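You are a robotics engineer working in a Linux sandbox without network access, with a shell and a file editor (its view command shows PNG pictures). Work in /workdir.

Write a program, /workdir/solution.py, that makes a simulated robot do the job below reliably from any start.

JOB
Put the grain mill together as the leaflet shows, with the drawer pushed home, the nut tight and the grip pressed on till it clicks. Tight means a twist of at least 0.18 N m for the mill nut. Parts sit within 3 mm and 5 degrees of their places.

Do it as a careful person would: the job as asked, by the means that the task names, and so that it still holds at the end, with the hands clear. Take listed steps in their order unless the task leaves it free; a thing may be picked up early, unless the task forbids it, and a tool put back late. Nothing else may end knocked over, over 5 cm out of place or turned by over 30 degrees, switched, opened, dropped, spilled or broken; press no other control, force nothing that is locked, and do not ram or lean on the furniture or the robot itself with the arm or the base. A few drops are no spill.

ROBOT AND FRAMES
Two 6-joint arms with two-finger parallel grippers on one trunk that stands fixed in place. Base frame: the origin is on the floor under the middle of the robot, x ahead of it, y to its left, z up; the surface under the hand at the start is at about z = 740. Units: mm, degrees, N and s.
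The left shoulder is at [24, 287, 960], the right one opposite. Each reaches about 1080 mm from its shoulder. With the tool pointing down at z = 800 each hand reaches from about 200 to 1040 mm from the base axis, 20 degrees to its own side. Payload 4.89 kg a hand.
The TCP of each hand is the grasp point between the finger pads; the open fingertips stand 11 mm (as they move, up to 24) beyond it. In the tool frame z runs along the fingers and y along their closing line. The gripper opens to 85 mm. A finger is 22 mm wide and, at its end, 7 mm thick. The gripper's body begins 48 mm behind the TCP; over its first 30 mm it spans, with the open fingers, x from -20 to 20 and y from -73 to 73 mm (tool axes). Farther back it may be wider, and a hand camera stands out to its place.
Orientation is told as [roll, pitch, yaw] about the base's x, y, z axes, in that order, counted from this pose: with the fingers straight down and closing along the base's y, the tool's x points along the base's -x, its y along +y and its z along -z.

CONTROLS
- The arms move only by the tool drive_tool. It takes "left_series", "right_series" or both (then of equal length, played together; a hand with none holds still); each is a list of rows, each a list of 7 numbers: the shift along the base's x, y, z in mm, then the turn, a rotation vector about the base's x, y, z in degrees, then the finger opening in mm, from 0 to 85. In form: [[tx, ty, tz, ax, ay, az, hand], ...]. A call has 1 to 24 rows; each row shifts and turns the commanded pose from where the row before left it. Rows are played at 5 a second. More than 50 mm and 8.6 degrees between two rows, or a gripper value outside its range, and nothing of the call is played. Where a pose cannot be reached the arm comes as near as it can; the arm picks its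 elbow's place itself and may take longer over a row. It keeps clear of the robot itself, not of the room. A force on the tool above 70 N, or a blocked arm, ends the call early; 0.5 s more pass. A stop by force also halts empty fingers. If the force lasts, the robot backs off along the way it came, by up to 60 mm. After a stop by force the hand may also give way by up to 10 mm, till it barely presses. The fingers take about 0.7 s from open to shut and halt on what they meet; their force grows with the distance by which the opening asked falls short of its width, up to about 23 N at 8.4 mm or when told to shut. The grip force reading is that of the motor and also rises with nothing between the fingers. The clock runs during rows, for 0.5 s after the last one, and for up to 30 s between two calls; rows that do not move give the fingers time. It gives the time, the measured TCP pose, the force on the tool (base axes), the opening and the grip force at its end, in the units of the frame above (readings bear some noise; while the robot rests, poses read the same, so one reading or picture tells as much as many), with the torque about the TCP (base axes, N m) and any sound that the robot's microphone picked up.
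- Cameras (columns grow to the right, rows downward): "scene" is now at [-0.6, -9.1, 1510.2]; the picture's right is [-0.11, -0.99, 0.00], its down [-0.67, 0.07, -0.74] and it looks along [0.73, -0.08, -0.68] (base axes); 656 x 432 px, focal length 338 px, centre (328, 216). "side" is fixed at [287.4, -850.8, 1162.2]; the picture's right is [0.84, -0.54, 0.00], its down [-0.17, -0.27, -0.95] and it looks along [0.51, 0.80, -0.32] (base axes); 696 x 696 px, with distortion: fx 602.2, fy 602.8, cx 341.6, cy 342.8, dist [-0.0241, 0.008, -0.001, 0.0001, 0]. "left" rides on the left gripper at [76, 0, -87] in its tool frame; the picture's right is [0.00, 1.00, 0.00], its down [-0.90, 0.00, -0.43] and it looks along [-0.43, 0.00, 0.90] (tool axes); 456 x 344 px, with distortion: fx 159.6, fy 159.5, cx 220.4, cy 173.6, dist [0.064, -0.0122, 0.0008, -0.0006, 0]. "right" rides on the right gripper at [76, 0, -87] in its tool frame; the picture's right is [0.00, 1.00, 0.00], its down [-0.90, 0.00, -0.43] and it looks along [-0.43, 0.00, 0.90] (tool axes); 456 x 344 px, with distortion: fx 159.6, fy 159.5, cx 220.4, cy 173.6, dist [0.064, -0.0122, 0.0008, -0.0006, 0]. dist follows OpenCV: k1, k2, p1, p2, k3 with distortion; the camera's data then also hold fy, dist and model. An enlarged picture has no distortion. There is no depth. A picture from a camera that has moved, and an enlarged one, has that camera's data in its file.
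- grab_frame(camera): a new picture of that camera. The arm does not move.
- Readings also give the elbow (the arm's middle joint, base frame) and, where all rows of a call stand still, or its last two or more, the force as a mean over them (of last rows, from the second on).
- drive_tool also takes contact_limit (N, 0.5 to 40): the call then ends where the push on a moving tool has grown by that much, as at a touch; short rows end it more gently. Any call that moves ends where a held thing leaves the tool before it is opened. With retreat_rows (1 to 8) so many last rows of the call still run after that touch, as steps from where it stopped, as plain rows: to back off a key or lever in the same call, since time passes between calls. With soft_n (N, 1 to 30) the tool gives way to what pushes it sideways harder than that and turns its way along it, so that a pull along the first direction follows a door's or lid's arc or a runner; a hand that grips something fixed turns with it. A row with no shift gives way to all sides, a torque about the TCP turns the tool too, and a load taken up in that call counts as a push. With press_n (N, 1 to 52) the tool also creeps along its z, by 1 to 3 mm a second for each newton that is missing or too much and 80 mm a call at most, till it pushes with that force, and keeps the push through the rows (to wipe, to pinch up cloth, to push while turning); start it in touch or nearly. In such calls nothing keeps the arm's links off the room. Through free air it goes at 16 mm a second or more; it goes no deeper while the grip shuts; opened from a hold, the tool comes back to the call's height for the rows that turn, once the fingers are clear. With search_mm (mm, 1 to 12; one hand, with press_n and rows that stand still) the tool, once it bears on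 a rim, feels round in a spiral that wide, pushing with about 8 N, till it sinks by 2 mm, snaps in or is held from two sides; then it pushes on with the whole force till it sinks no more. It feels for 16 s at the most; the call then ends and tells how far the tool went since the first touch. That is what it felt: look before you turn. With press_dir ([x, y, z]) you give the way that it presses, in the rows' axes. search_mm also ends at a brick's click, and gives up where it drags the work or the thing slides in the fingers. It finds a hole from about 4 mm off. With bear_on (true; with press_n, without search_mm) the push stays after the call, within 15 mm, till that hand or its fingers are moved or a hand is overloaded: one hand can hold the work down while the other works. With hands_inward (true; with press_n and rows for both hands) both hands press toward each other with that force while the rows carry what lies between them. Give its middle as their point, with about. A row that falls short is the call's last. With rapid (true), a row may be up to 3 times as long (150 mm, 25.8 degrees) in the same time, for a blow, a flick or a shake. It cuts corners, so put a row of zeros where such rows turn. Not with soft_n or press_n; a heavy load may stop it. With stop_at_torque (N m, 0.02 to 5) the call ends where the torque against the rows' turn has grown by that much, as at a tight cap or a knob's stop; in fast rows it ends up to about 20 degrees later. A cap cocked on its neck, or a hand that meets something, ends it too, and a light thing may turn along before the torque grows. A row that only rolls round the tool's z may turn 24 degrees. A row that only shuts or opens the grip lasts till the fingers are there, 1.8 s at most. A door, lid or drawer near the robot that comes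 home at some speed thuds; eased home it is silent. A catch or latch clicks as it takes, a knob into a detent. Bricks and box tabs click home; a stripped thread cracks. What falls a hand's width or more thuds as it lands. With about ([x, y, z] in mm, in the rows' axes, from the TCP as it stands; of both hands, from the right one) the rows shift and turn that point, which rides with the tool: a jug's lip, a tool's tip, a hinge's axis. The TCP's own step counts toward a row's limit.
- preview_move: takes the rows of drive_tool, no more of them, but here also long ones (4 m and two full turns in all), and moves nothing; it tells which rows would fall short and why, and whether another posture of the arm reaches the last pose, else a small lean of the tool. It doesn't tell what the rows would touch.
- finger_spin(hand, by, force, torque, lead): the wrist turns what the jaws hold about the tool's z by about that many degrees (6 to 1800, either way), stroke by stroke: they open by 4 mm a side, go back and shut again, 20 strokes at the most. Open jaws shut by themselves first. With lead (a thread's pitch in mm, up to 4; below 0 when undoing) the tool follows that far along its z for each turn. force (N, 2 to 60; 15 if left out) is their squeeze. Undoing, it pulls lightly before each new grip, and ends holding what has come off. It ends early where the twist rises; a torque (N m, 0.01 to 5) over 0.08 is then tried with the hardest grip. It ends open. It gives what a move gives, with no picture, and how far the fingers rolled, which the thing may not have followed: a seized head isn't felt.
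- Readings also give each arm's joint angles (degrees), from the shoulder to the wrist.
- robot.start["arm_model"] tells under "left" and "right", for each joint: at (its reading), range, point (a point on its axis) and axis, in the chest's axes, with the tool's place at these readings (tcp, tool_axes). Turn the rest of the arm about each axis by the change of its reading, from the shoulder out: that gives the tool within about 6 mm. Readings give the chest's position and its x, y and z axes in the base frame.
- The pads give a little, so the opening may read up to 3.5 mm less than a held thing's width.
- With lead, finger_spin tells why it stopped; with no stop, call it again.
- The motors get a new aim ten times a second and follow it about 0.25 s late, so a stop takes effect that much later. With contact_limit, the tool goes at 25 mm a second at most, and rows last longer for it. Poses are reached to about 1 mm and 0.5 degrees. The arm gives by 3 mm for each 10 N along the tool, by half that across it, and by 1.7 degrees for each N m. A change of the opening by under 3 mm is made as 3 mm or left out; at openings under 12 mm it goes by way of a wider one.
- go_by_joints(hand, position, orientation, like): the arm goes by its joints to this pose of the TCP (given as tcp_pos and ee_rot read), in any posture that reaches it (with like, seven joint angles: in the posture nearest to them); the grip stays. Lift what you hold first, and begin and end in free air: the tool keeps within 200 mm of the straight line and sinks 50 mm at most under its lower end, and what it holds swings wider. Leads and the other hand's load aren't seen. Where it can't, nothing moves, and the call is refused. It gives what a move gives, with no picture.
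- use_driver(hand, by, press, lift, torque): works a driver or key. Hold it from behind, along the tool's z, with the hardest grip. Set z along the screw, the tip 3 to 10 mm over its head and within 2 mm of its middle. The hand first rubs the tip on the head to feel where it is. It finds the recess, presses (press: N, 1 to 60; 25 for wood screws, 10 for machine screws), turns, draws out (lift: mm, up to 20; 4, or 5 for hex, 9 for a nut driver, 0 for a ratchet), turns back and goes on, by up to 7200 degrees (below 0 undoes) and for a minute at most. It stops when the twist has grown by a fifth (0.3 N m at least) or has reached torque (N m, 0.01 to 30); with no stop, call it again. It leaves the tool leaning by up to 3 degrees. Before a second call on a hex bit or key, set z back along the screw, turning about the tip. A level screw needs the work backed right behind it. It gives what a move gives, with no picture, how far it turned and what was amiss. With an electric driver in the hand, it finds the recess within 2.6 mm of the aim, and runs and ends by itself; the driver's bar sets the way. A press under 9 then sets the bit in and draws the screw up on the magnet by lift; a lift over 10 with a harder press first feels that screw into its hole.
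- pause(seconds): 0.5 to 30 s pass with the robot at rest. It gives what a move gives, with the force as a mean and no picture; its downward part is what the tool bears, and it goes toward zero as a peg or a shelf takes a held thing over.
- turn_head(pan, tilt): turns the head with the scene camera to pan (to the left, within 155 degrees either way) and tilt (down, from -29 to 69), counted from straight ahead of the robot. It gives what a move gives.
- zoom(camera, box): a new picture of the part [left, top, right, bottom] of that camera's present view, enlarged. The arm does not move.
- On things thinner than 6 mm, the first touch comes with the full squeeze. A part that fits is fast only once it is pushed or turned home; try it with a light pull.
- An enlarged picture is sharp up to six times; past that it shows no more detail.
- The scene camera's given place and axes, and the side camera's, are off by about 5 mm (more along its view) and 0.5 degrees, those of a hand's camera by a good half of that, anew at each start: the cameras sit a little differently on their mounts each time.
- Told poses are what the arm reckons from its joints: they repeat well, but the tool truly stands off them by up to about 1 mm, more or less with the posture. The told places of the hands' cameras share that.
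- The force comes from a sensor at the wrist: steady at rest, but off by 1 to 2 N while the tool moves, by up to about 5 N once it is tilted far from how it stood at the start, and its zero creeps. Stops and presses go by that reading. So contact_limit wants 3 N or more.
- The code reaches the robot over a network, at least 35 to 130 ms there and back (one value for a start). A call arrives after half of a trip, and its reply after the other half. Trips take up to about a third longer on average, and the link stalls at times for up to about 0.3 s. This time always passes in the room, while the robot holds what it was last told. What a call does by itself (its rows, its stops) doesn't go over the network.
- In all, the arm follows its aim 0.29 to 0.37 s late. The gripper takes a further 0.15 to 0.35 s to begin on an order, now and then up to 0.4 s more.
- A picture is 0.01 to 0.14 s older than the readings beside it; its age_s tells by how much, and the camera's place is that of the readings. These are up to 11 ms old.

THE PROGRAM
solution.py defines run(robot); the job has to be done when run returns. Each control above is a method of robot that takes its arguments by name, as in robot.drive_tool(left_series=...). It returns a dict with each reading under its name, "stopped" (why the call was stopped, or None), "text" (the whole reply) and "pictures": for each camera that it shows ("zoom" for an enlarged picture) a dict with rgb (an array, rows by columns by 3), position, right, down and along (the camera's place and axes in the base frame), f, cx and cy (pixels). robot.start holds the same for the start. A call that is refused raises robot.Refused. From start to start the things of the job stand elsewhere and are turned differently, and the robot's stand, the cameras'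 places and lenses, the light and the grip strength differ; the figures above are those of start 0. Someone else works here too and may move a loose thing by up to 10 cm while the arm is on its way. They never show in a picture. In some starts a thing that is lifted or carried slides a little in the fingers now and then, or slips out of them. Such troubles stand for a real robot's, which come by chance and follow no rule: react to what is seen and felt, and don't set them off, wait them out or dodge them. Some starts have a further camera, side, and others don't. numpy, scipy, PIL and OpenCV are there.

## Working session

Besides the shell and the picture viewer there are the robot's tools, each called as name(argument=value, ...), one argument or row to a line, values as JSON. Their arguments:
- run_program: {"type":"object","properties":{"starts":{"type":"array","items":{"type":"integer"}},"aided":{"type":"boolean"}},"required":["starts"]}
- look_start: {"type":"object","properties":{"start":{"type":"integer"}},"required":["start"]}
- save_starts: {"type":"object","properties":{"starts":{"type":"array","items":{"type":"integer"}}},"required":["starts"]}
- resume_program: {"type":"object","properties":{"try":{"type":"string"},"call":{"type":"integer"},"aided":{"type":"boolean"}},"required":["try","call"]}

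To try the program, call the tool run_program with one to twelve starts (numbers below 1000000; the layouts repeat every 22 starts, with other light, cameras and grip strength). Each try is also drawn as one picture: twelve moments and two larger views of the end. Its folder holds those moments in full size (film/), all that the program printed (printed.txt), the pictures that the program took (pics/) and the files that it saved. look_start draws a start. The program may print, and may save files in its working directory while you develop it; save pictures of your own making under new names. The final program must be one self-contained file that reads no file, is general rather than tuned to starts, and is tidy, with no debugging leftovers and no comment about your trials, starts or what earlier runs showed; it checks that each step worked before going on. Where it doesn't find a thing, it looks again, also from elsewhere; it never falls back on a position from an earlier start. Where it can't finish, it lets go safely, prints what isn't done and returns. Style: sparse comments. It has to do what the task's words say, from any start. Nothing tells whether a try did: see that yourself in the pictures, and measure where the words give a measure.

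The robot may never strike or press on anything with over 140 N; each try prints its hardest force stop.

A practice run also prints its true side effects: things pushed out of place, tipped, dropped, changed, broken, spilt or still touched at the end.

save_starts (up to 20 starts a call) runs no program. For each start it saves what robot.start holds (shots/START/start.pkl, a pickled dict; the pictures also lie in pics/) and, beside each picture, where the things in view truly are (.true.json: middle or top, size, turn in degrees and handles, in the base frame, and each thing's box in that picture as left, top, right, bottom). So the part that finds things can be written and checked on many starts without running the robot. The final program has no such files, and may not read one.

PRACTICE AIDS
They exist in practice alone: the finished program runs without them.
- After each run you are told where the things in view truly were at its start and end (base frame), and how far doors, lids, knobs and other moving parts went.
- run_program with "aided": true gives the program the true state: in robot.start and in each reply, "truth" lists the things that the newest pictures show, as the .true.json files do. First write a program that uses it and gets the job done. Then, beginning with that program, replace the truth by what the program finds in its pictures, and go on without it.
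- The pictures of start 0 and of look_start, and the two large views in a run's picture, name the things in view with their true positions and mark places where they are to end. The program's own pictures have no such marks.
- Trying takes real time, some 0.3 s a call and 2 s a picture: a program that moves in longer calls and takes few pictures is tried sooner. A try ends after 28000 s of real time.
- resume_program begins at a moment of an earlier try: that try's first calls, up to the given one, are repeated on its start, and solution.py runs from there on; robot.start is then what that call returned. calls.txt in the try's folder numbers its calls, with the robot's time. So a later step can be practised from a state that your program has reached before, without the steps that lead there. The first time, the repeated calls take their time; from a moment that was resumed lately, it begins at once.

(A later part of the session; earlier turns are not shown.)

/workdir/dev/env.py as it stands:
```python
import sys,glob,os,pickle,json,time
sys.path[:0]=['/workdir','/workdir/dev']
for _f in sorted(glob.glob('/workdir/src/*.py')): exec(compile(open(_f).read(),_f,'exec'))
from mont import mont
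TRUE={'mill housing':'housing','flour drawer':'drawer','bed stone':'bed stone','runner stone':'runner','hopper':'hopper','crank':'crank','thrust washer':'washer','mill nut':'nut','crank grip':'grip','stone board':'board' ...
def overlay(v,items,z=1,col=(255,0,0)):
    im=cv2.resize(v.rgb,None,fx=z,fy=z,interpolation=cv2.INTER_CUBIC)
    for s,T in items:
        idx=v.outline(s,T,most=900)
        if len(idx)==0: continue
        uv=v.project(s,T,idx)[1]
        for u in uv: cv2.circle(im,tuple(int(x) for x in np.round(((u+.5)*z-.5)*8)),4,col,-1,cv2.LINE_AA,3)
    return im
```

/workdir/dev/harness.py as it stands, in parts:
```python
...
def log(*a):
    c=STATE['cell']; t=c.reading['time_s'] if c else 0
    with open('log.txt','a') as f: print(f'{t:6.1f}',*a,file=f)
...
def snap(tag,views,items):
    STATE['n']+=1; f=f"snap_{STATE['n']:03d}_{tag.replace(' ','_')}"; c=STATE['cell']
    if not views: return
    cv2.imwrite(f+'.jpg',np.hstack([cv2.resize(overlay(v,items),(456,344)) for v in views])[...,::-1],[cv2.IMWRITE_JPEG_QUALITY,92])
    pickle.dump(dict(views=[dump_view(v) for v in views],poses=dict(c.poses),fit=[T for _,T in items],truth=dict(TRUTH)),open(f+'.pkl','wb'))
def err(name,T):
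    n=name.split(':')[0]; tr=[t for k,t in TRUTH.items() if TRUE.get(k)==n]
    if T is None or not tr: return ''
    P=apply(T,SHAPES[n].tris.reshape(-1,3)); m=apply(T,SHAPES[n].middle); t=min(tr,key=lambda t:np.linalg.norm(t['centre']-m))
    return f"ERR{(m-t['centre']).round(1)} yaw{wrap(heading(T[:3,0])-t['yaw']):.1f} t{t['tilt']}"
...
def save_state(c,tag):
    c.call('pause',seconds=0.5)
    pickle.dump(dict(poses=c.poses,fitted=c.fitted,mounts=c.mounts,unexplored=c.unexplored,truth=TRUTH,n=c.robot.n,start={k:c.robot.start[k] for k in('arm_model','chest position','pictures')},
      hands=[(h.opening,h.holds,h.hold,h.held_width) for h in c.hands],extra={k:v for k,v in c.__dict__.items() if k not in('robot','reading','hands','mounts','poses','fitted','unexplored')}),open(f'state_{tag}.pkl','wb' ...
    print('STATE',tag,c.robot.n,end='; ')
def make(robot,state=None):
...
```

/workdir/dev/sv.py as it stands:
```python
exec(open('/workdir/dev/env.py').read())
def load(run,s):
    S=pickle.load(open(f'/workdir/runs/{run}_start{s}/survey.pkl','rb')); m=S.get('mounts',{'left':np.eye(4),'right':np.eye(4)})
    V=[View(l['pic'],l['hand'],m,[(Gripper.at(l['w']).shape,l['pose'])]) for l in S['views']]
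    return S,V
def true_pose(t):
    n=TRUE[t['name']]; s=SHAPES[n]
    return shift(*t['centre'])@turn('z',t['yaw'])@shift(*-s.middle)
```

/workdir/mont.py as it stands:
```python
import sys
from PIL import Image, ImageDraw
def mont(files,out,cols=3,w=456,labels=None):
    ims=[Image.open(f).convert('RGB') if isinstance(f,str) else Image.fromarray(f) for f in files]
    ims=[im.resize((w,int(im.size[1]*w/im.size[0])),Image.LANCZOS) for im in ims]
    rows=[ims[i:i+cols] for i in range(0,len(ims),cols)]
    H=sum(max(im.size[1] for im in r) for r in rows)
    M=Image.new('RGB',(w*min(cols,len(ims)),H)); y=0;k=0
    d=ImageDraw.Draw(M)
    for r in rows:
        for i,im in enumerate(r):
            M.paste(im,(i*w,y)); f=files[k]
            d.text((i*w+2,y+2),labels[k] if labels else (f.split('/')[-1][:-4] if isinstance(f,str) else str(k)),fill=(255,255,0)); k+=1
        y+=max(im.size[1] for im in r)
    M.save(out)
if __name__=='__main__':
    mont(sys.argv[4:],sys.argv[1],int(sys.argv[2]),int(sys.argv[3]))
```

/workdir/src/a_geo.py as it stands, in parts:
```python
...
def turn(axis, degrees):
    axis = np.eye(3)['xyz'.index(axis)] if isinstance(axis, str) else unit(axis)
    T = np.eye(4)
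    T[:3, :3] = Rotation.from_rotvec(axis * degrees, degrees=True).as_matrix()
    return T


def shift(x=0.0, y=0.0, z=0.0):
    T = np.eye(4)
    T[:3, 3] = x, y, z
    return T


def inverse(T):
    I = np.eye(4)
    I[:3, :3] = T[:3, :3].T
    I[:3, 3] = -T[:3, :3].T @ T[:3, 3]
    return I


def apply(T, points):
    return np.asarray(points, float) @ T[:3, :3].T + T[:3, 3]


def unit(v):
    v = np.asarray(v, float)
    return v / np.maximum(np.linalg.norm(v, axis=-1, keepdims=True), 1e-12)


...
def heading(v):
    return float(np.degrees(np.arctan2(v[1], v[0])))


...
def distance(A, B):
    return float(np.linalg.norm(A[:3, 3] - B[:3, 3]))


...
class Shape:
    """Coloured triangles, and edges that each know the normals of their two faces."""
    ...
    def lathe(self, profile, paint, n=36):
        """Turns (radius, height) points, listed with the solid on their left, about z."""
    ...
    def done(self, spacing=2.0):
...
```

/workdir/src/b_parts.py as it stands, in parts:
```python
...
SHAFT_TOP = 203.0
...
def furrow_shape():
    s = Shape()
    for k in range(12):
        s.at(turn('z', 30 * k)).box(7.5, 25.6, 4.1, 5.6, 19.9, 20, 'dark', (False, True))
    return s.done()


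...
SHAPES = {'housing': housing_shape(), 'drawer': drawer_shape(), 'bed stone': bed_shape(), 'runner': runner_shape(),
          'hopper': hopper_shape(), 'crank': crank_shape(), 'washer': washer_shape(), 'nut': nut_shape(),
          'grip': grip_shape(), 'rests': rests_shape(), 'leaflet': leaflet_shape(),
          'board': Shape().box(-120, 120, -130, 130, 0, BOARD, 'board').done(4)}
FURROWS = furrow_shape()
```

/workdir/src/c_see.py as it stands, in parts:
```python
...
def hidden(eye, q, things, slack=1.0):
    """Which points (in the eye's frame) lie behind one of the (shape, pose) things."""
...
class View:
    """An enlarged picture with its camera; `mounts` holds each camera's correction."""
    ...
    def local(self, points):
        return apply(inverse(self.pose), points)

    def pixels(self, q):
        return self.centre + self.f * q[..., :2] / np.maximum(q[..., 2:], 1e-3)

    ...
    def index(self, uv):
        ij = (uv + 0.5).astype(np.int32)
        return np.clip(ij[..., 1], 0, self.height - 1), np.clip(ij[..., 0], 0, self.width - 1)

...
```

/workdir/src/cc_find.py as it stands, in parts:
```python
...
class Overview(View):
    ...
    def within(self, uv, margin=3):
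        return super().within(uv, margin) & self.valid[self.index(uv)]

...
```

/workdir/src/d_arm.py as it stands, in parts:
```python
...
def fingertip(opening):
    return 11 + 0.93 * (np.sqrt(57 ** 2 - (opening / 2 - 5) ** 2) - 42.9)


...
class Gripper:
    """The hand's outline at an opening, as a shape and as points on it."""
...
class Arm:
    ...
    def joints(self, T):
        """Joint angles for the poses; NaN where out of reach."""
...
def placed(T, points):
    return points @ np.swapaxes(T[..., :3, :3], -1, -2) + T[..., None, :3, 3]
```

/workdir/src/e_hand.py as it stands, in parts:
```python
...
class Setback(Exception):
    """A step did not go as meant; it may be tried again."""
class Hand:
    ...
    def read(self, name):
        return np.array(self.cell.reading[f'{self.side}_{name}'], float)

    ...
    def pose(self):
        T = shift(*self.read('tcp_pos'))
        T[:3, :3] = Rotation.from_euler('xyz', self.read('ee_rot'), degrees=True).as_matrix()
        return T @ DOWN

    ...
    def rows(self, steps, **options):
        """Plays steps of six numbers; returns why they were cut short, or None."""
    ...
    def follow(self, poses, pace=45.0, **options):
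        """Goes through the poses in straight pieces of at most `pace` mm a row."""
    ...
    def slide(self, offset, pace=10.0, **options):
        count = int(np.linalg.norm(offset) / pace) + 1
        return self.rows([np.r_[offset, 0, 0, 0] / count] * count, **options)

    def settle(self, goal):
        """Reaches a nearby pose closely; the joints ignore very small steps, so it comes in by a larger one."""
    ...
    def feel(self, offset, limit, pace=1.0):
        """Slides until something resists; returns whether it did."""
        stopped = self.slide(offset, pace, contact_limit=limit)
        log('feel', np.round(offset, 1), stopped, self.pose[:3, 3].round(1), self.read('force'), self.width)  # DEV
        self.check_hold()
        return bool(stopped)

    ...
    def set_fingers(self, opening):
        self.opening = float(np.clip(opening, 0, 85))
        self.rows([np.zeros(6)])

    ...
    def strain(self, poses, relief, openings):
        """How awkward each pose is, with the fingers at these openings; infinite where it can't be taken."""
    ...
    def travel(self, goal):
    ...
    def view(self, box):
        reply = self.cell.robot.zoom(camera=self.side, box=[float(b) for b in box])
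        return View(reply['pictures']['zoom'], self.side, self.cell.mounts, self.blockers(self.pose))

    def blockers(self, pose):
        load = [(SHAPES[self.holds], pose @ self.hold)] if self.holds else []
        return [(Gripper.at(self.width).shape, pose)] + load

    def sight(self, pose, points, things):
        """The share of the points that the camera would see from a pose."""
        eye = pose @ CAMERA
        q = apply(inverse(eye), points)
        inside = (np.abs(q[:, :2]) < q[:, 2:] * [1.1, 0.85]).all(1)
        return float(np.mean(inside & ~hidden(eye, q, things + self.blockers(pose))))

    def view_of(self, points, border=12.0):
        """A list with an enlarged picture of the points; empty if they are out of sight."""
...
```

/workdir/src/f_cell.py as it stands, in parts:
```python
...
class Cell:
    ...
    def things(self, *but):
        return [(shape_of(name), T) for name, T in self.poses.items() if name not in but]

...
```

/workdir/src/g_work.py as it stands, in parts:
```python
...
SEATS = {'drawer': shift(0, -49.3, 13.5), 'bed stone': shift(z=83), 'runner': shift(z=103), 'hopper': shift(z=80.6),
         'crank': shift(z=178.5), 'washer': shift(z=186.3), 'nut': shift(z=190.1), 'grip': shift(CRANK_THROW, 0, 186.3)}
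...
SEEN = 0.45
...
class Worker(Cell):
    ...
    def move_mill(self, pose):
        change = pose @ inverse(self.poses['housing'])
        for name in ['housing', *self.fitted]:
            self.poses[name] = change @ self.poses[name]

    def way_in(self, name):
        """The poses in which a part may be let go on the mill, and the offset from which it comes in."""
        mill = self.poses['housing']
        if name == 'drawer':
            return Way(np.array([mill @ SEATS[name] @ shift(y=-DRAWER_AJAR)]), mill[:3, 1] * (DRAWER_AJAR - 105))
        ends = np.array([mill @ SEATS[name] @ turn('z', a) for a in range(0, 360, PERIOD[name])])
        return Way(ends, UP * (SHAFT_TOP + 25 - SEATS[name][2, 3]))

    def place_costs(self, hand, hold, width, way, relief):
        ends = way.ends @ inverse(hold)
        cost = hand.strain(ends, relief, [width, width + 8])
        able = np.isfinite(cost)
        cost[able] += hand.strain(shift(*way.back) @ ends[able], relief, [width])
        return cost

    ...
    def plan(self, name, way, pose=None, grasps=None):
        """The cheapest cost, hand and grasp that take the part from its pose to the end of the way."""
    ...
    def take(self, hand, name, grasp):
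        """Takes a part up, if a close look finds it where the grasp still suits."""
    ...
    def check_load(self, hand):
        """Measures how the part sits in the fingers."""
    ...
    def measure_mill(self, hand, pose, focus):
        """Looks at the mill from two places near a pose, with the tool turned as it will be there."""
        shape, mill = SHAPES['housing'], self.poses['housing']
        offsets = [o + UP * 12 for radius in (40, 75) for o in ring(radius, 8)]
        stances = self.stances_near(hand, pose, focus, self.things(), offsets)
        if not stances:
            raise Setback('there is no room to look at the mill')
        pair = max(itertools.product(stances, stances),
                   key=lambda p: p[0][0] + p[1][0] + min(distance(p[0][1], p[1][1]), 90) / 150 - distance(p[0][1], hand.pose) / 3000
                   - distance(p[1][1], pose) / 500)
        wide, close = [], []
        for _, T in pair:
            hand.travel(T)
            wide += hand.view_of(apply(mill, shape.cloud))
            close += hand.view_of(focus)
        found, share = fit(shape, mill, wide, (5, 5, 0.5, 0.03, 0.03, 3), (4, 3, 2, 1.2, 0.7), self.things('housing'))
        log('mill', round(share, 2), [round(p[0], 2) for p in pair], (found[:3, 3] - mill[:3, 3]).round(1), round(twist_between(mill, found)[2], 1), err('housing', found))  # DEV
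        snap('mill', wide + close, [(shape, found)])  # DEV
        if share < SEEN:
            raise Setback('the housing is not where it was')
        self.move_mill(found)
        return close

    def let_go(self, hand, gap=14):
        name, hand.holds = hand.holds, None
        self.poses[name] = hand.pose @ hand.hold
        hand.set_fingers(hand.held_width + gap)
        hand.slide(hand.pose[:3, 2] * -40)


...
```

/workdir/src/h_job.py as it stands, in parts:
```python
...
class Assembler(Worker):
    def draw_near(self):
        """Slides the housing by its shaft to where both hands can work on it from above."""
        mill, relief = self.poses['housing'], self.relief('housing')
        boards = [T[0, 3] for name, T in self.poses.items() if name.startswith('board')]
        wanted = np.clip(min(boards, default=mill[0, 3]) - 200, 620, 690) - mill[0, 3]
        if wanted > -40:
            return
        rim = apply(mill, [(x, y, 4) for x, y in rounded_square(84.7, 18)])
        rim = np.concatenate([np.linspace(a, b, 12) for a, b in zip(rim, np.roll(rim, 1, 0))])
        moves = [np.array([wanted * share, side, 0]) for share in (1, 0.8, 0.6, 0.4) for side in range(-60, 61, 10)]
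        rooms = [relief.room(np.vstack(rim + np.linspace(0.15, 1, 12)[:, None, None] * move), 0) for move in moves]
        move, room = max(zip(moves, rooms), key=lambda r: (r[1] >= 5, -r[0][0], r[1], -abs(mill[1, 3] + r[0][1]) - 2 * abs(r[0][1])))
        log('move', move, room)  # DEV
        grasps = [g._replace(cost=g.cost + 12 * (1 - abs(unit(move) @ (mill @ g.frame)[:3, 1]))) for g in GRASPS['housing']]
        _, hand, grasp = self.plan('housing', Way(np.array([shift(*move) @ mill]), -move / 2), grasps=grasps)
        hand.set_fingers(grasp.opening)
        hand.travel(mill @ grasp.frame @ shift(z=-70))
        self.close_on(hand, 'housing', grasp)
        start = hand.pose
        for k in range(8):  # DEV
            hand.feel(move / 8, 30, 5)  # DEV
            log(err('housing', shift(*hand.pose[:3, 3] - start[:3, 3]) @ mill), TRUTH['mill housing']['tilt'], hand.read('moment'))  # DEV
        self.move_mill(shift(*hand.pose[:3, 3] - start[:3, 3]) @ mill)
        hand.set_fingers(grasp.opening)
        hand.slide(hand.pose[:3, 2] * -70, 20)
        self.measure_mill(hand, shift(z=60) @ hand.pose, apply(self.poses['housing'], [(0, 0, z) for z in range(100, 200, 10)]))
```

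View /workdir/pics/m.png

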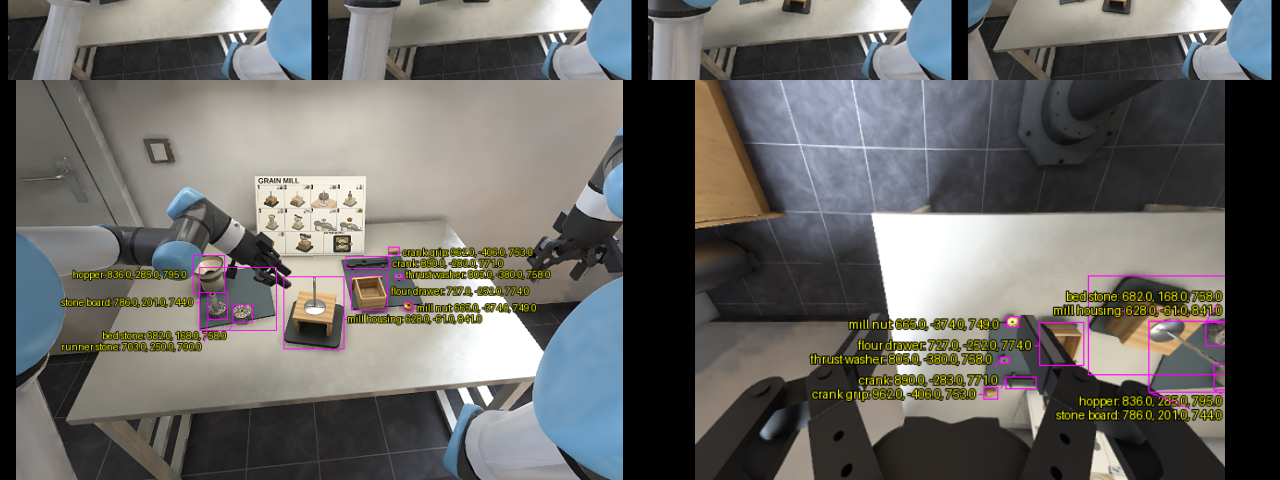

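```bash
cd /workdir; python3 - <<'E'
p='src/e_hand.py'; s=open(p).read()
s=s.replace("hidden(eye, q, things + self.blockers(pose))","hidden(eye, q, things + self.blockers(pose), 8)")
open(p,'w').write(s)
p='src/b_parts.py'; s=open(p).read()
s=s.replace("FURROWS = furrow_shape()","FURROWS = furrow_shape()\nSHAFT_TIP = Shape().lathe([(3.9, SHAFT_TOP - 40), (3.9, SHAFT_TOP - 1.1), (2.8, SHAFT_TOP), (0, SHAFT_TOP)], 'steel', 32).done(0.7)")
open(p,'w').write(s)
p='src/g_work.py'; s=open(p).read()
s=s.replace('''        found, share = fit(shape, mill, wide, (5, 5, 0.5, 0.03, 0.03, 3), (4, 3, 2, 1.2, 0.7), self.things('housing'))
''','''        for spin in (0, -12, 12, -24, 24):
            found, share = fit(shape, mill @ turn('z', spin), wide, (5, 5, 0.5, 0.03, 0.03, 3), (4, 3, 2, 1.2, 0.7), self.things('housing'))
            if share > 0.6:
                break
''')
open(p,'w').write(s)
p='src/h_job.py'; s=open(p).read()
i=s.index("        for k in range(8):"); j=s.index("        self.move_mill(shift")
s=s[:i]+"        hand.feel(move, 32, 5)\n"+s[j:]
s+='''
    def bring(self, name):
        """Gets a part into a hand, in a grasp from which it can be fitted."""
        for _ in range(4):
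            _, hand, grasp = self.plan(name, self.way_in(name))
            if hand is None:
                raise Setback('staging needed')
            if self.take(hand, name, grasp):
                return hand
        raise Setback(f'no grasp suits the {name}')

    def present(self, hand, focus, tip=None, tip_frame=np.eye(4)):
        """Carries the held part before its place and measures both; returns the pose in which the part is to end."""
        name, way = hand.holds, self.way_in(hand.holds)
        cost = self.place_costs(hand, hand.hold, hand.held_width, way, self.relief())
        roll = hand.arm.joints(way.ends @ inverse(hand.hold))[:, 5] - hand.arm.joints(hand.pose)[5]
        k = np.argmin(cost + np.nan_to_num(np.abs(roll)) / 200)
        if np.isinf(cost[k]):
            raise Setback(f'the {name} cannot be fitted from this grasp')
        hover = shift(*way.back + UP * (30 if name == 'drawer' else 0)) @ way.ends[k] @ inverse(hand.hold)
        close = self.measure_mill(hand, hover, apply(self.poses['housing'], focus))
        if tip:
            mill = self.poses['housing']
            found, share = fit(tip, mill @ tip_frame, close, (1.5, 1.5, 0.7, 0.01, 0.01, 0.01), (1.2, 0.7, 0.4, 0.25), self.things('housing'))
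            log('tip', round(share, 2), (found @ inverse(tip_frame) - mill)[:3, 3].round(2))  # DEV
            snap('tip', close, [(tip, found)])  # DEV
            if share > SEEN:
                self.move_mill(found @ inverse(tip_frame))
        self.check_load(hand)
        return self.way_in(name).ends[k]

    def fit_drawer(self):
        hand = self.bring('drawer')
        end = self.present(hand, [(x, -50, z) for x in (-44, 44) for z in (15, 40, 68)])
        back = self.way_in('drawer').back
        hand.travel(shift(*back + UP * 30) @ end @ inverse(hand.hold))
        hand.settle(shift(*back + UP * 2.2) @ end @ inverse(hand.hold))
        hand.feel(-back, 5, 3)
        hand.slide(UP * -1.5)
        hand.holds = None
        self.poses['drawer'] = hand.pose @ hand.hold
        hand.set_fingers(hand.held_width + 8)
        hand.slide(UP * 50)
        self.push_drawer()

    def push_drawer(self):
        home = self.poses['housing'] @ SEATS['drawer']
        out = (inverse(home) @ self.poses['drawer'])[1, 3] - 12
        pushes = np.array([home @ shift(0, -38, 21) @ turn('z', a) @ DOWN @ shift(z=-fingertip(0)) for a in (90, -90)])
        relief, back = self.relief('drawer'), home[:3, 1] * out
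        costs = [hand.strain(pushes, relief, [0]) + hand.strain(shift(*back) @ pushes, relief, [0]) + distance(hand.pose, home) / 300
                 + np.nan_to_num(np.abs(hand.arm.joints(pushes) - hand.arm.joints(hand.pose))[:, 5]) / 300 for hand in self.hands]
        h, k = np.unravel_index(np.argmin(costs), np.shape(costs))
        hand, push = self.hands[h], pushes[k]
        hand.set_fingers(0)
        hand.travel(shift(*back + UP * 45) @ push)
        hand.follow([shift(*back) @ push], 5, contact_limit=5)
        hand.feel(-back + home[:3, 1] * 6, 7, 1.5)
        log('pushed', (inverse(home) @ (hand.pose - push))[:3, 3].round(1), err('drawer', home), err('housing', self.poses['housing']))  # DEV
        hand.slide(home[:3, 1] * -15)
        hand.slide(UP * 60, 20)
        self.poses['drawer'] = home
        self.fitted.append('drawer')

    def thread(self, hand, end, top=SHAFT_TOP):
        """Passes the held part over the shaft's tip and down to its end pose; returns how far above that it stopped."""
        goal = end @ inverse(hand.hold)
        drop = self.poses['housing'][2, 3] + top - end[2, 3]
        hand.travel(shift(z=drop + 25) @ goal)
        hand.settle(shift(z=drop + 4) @ goal)
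        snap('hover', hand.view_of(apply(end, [(0, 0, drop - 15), (0, 0, drop + 25)]), 25), [(SHAFT_TIP, self.poses['housing']), (SHAPES[hand.holds], hand.pose @ hand.hold)])  # DEV

        def height():
            return hand.pose[2, 3] - goal[2, 3]

        if hand.feel(UP * -min(12, drop + 6), 4, 1.5) and height() > drop - 3:
            log('MISSED', height() - drop)  # DEV
            hand.rows([np.zeros(6)], press_n=4, search_mm=4, press_dir=[0, 0, -1])
            log('searched', self.reading['text'][-300:], (hand.pose - goal)[:3, 3])  # DEV
        if height() > 8:
            hand.feel(UP * (6 - height()), 8, 4)
        if height() < 8:
            hand.feel(UP * -(height() + 3), 4)
        log('threaded', hand.holds, (hand.pose - goal)[:3, 3].round(1))  # DEV
        return height()

    def fit_on_shaft(self, name):
        hand = self.bring(name)
        end = self.present(hand, [(0, 0, SHAFT_TOP - z) for z in range(0, 16, 3)], SHAFT_TIP)
        self.thread(hand, end)
        self.let_go(hand)
        self.fitted.append(name)
        log('done', err(name, self.poses[name]), err('housing', self.poses['housing']))  # DEV
'''
open(p,'w').write(s)
E
cat > solution.py <<'E'
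exec(open('/workdir/dev/harness.py').read())
def run(robot):
    c=make(robot,'/workdir/runs/009_start0/state_near.pkl'); c.fit_drawer(); save_state(c,'drawer')
    h=c.hands[0]; P=c.poses['bed stone']; rel=c.relief(); V=[]
    h.set_fingers(85)
    for az in (-100,-60,-20,20,60):
      for lean,back in ((-40,50),):
        T=shift(*P[:3,3]+UP*16)@turn('z',az)@turn('y',lean)@DOWN@shift(z=-back)
        if np.isfinite(h.strain(T[None],rel,[85])[0]):
            h.travel(T); V+=h.view_of(apply(P,SHAPES['bed stone'].cloud),4)
    snap('slot',V,[])
E
```

```text
(no output)
```

resume_program(
  try="009_start0",
  call=72,
  aided=true,
)

```text
start 0: the program ran to its end; ended at 252 s after 45 calls; force stops 0; side effects: none; picture: runs/010_start0/film.png
truly, at the start (base frame, mm): mill housing middle [833.0, -61.0, 841.0], turned -92.0 degrees; bed stone middle [682.0, 168.0, 758.0], turned 96.0 degrees; runner stone middle [703.0, 250.0, 790.0], turned -82.0 degrees; hopper middle [836.0, 285.0, 795.0], turned 40.0 degrees; crank middle [890.0, -283.0, 771.0], turned -90.0 degrees; thrust washer middle [805.0, -380.0, 758.0], turned -90.0 degrees; flour drawer middle [727.0, -252.0, 774.0], turned 91.0 degrees; crank grip middle [962.0, -406.0, 753.0], turned -11.0 degrees; mill nut middle [665.0, -374.0, 749.0], turned 105.0 degrees; stone board middle [786.0, 201.0, 744.0], turned -82.0 degrees
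truly, at the end (base frame, mm): mill housing middle [628.0, -61.0, 841.0], turned -104.0 degrees; bed stone middle [682.0, 168.0, 758.0], turned 96.0 degrees; runner stone middle [703.0, 250.0, 790.0], turned -82.0 degrees; hopper middle [836.0, 285.0, 795.0], turned 40.0 degrees; crank middle [890.0, -283.0, 771.0], turned -90.0 degrees; thrust washer middle [805.0, -380.0, 758.0], turned -90.0 degrees; flour drawer middle [611.0, -56.0, 780.0], turned -104.0 degrees; crank grip middle [962.0, -406.0, 753.0], turned -11.0 degrees; mill nut middle [665.0, -374.0, 749.0], turned 105.0 degrees; stone board middle [786.0, 201.0, 744.0], turned -82.0 degrees
truly, parts that move: light switch rocker turns from -7 (shut) to 7 (open) degrees: -7 at the start, -7 to -7 on the way, -7 at the end
STATE drawer 109;
```

```bash
cd /workdir; d=$(ls -d runs/* | tail -1); cat $d/log.txt; ls $d
```

```text
 158.4 plan drawer 3.3 right [ 0.  0. -1.]
 171.5 study drawer 0.81 0.85 moved [ 0.1 -0.3 -0. ] tilt 0.0 ERR[-0.9 -0.   0.4] yaw-0.2 t0
 178.2 feel [ -0.  -0. -26.] None [ 763.4 -251.7  816.5] [ 0.  -0.2  0.5] 26.0
 179.9 feel [-0.2  0.2 -5.5] None [ 762.3 -251.3  811.3] [ 0.  -0.3  0.1] 26.0
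 181.3 closed drawer 8.1 23.2 [-0.4 -0.3  0.6] [-0.9  0.1  0.4]
 183.4 lifted 8.1 [ 0.2 -0.2 -1.6] [ 0.04 -0.02 -0.01]
 197.7 mill 0.83 [0.5, 0.5] [-1.4 -1.   0.6] -0.3 ERR[-1.4 -0.2  0.7] yaw-0.3 t0
 197.7 load drawer 0.81 [-0.56 -1.32 -0.03] [0.2 0.  0.2]
 210.3 feel [ 78.5 -20.    0.1] None [552.9 -41.1 819.1] [-0.4 -0.2 -1. ] 8.1
 230.3 feel [ 41.1 -10.5   0. ] stopped in row 4 (right hand): the force on the tool changed by as much as was asked; the commanded pose now lies on the row's line, as far along as the tool got [540.9 -40.4 798.1] [-1.2  0.  -0.3] 0.0
 230.3 pushed [ 1.  -0.9 -0.4] ERR[ 0.1 -1.2 -0.1] yaw-0.3 t0 ERR[-1.4 -0.2  0.7] yaw-0.3 t0
calls.txt
film
film.png
log.txt
pics
printed.txt
replies.txt
snap_001_study_drawer.jpg
snap_001_study_drawer.pkl
snap_002_mill.jpg
snap_002_mill.pkl
snap_003_load_drawer.jpg
snap_003_load_drawer.pkl
snap_004_slot.jpg
snap_004_slot.pkl
solution.py
state_drawer.pkl
```

```bash
cd /workdir; python3 - <<'E'
exec(open('/workdir/dev/env.py').read())
S=pickle.load(open('runs/010_start0/snap_004_slot.pkl','rb'))
mont([v['pic']['rgb'] for v in S['views']],'pics/m.png',3,456,labels=[str(round(heading(v['pic']['position']-S['poses']['bed stone'][:3,3]))) for v in S['views']])
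E
```

```text
(no output)
```

View /workdir/pics/m.png

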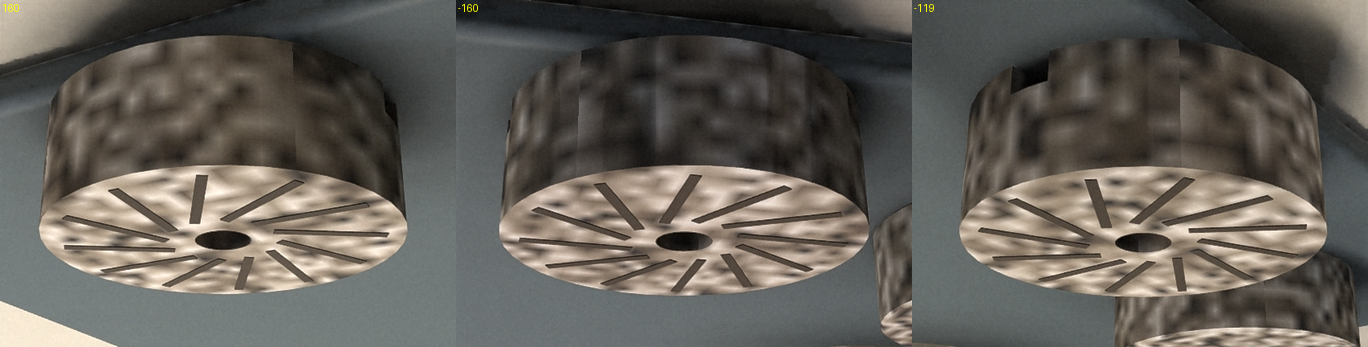

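```bash
cd /workdir; cat >> dev/sv.py <<'E'
def load_snap(f):
    S=pickle.load(open(f,'rb')); V=[]
    for l in S['views']:
        V.append(View(l['pic'],l['hand'],{l['hand']:l['mount']},[(Gripper.at(l['w']).shape,l['pose'])]+[(SHAPES[k],T) for k,T in l['load']]))
    return S,V
E
cat >> src/cc_find.py <<'E'


def shade(view, points):
    uv = view.pixels(view.local(points)).astype(np.float32)
    return np.log(cv2.remap(view.tone.mean(2), uv.reshape(len(uv), -1, 2), None, cv2.INTER_LINEAR,
                            borderMode=cv2.BORDER_REPLICATE)).reshape(uv.shape[:-1])


def furrows_aligned(pose, views):
    """The bed stone's pose, turned so that its furrows match; they repeat every 30 degrees."""
    def lines(*offsets):
        line = [(x, y, 20) for x in np.linspace(9, 24, 12) for y in offsets]
        return np.concatenate([apply(turn('z', a), line) for a in range(0, 360, 30)])

    poses = np.array([pose @ turn('z', a) for a in np.arange(-15, 15, 0.5)])
    contrast = sum(shade(v, placed(poses, lines(3.6, 6.1))).mean(1) - shade(v, placed(poses, lines(4.5, 5.2))).mean(1) for v in views)
    return poses[np.argmax(contrast)]


def notch_evidence(pose, view, others):
    """For each of the six ways the slot may run: how much darker its mouth is than the stone, and how well it shows."""
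    def wall(places):
        return np.array([(np.sqrt(29.1 ** 2 - y ** 2), y, z) for y, z in places])

    inside = wall(itertools.product(np.linspace(-2.2, 2.2, 7), (1, 2, 3, 3.8)))
    around_it = wall([*itertools.product((-4.2, -3.6, 3.6, 4.2), (1, 2, 3, 4)), *itertools.product(np.linspace(-3, 3, 7), (5.2, 5.9))])
    dark, shown = np.zeros(6), np.zeros(6)
    for k in range(12):
        T = pose @ turn('z', 30 * k)
        q = view.local(apply(T, around_it))
        facing = unit(view.pose[:3, 3] - apply(T, (29, 0, 2))) @ T[:3, 0]
        if facing > 0.3 and view.within(view.pixels(q)).all() and not hidden(view.pose, q, others + view.blockers).any():
            tries = np.array([T @ turn('z', a) for a in (-1, 0, 1)])
            step = np.percentile(shade(view, placed(tries, around_it)), 25, 1) - np.percentile(shade(view, placed(tries, inside)), 75, 1)
            dark[k % 6], shown[k % 6] = step.max(), facing
    return dark, shown
E
python3 - <<'E'
exec(open('/workdir/dev/sv.py').read())
S,V=load_snap('runs/010_start0/snap_004_slot.pkl'); sh=SHAPES['bed stone']
P,share=fit(sh,S['poses']['bed stone'],V,(3,3,3,2,2,.01)); P=furrows_aligned(P,V); print(share,P[:3,3],heading(P[:3,0]))
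for v in V: print(np.round(notch_evidence(P,v,[]),2))
P=P@turn('z',30*round((96-180-heading(P[:3,0]))/30))
g=np.mgrid[8:-2:-.04,-8:8:.04]; pts=np.stack([np.sqrt(29**2-g[1]**2),g[1],g[0]],-1)
a=cv2.remap(V[2].rgb,V[2].pixels(V[2].local(apply(P,pts))).astype(np.float32),None,cv2.INTER_LINEAR)
a=np.clip(a*2.5,0,255).astype(np.uint8); a[::25,::5]=(255,0,0); a[::5,::25]=(255,0,0); cv2.imwrite('pics/m.png',a[...,::-1])
E
```

```text
0.8458339200213373 [682.49096116 166.82165565 747.89085347] 6.063645912452529
[[-0.17 -0.21  0.    0.    0.04  0.05]
 [ 0.73  0.35  0.    0.    0.64  0.85]]
[[-0.18 -0.25 -0.18  0.    0.    0.1 ]
 [ 0.81  0.8   0.5   0.    0.    0.51]]
[[-0.19 -0.25 -0.2   0.32  0.    0.  ]
 [ 0.36  0.73  0.84  0.63  0.    0.  ]]
```

View /workdir/pics/m.png

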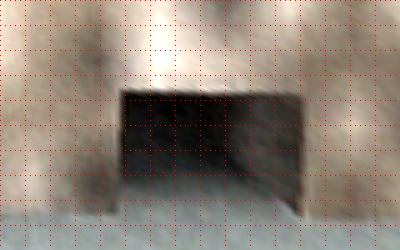

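```bash
cd /workdir; ls; ls src dev runs; wc -l src/*.py
```

```text
__pycache__
dev
lib0.py
mont.py
pics
runs
shots
show_truth.py
solution.py
src
start0
dev:
dims.py
env.py
found_1.pkl
found_10.pkl
found_2.pkl
found_3.pkl
found_4.pkl
found_5.pkl
found_7.pkl
found_8.pkl
found_9.pkl
harness.py
meas.pkl
meas2.pkl
measure.py
measure2.py
sv.py
t_col.py
t_find.py
t_g.py
t_kin.py
t_leaf.py
t_mem.py
t_misc.py
t_show.py

runs:
002_start0
003_start0
004_start0
005_start0
006_start0
006_start1
006_start10
006_start2
006_start3
006_start4
006_start5
006_start6
006_start7
006_start8
006_start9
007_start0
007_start4
008_start0
008_start1
008_start10
008_start2
008_start3
008_start4
008_start5
008_start6
008_start7
008_start8
008_start9
009_start0
010_start0

src:
a_geo.py
b_parts.py
c_see.py
cc_find.py
d_arm.py
e_hand.py
ee_grasp.py
f_cell.py
g_work.py
h_job.py
  194 src/a_geo.py
  111 src/b_parts.py
  144 src/c_see.py
  229 src/cc_find.py
  177 src/d_arm.py
  186 src/e_hand.py
   33 src/ee_grasp.py
  108 src/f_cell.py
  189 src/g_work.py
  120 src/h_job.py
 1491 total
```

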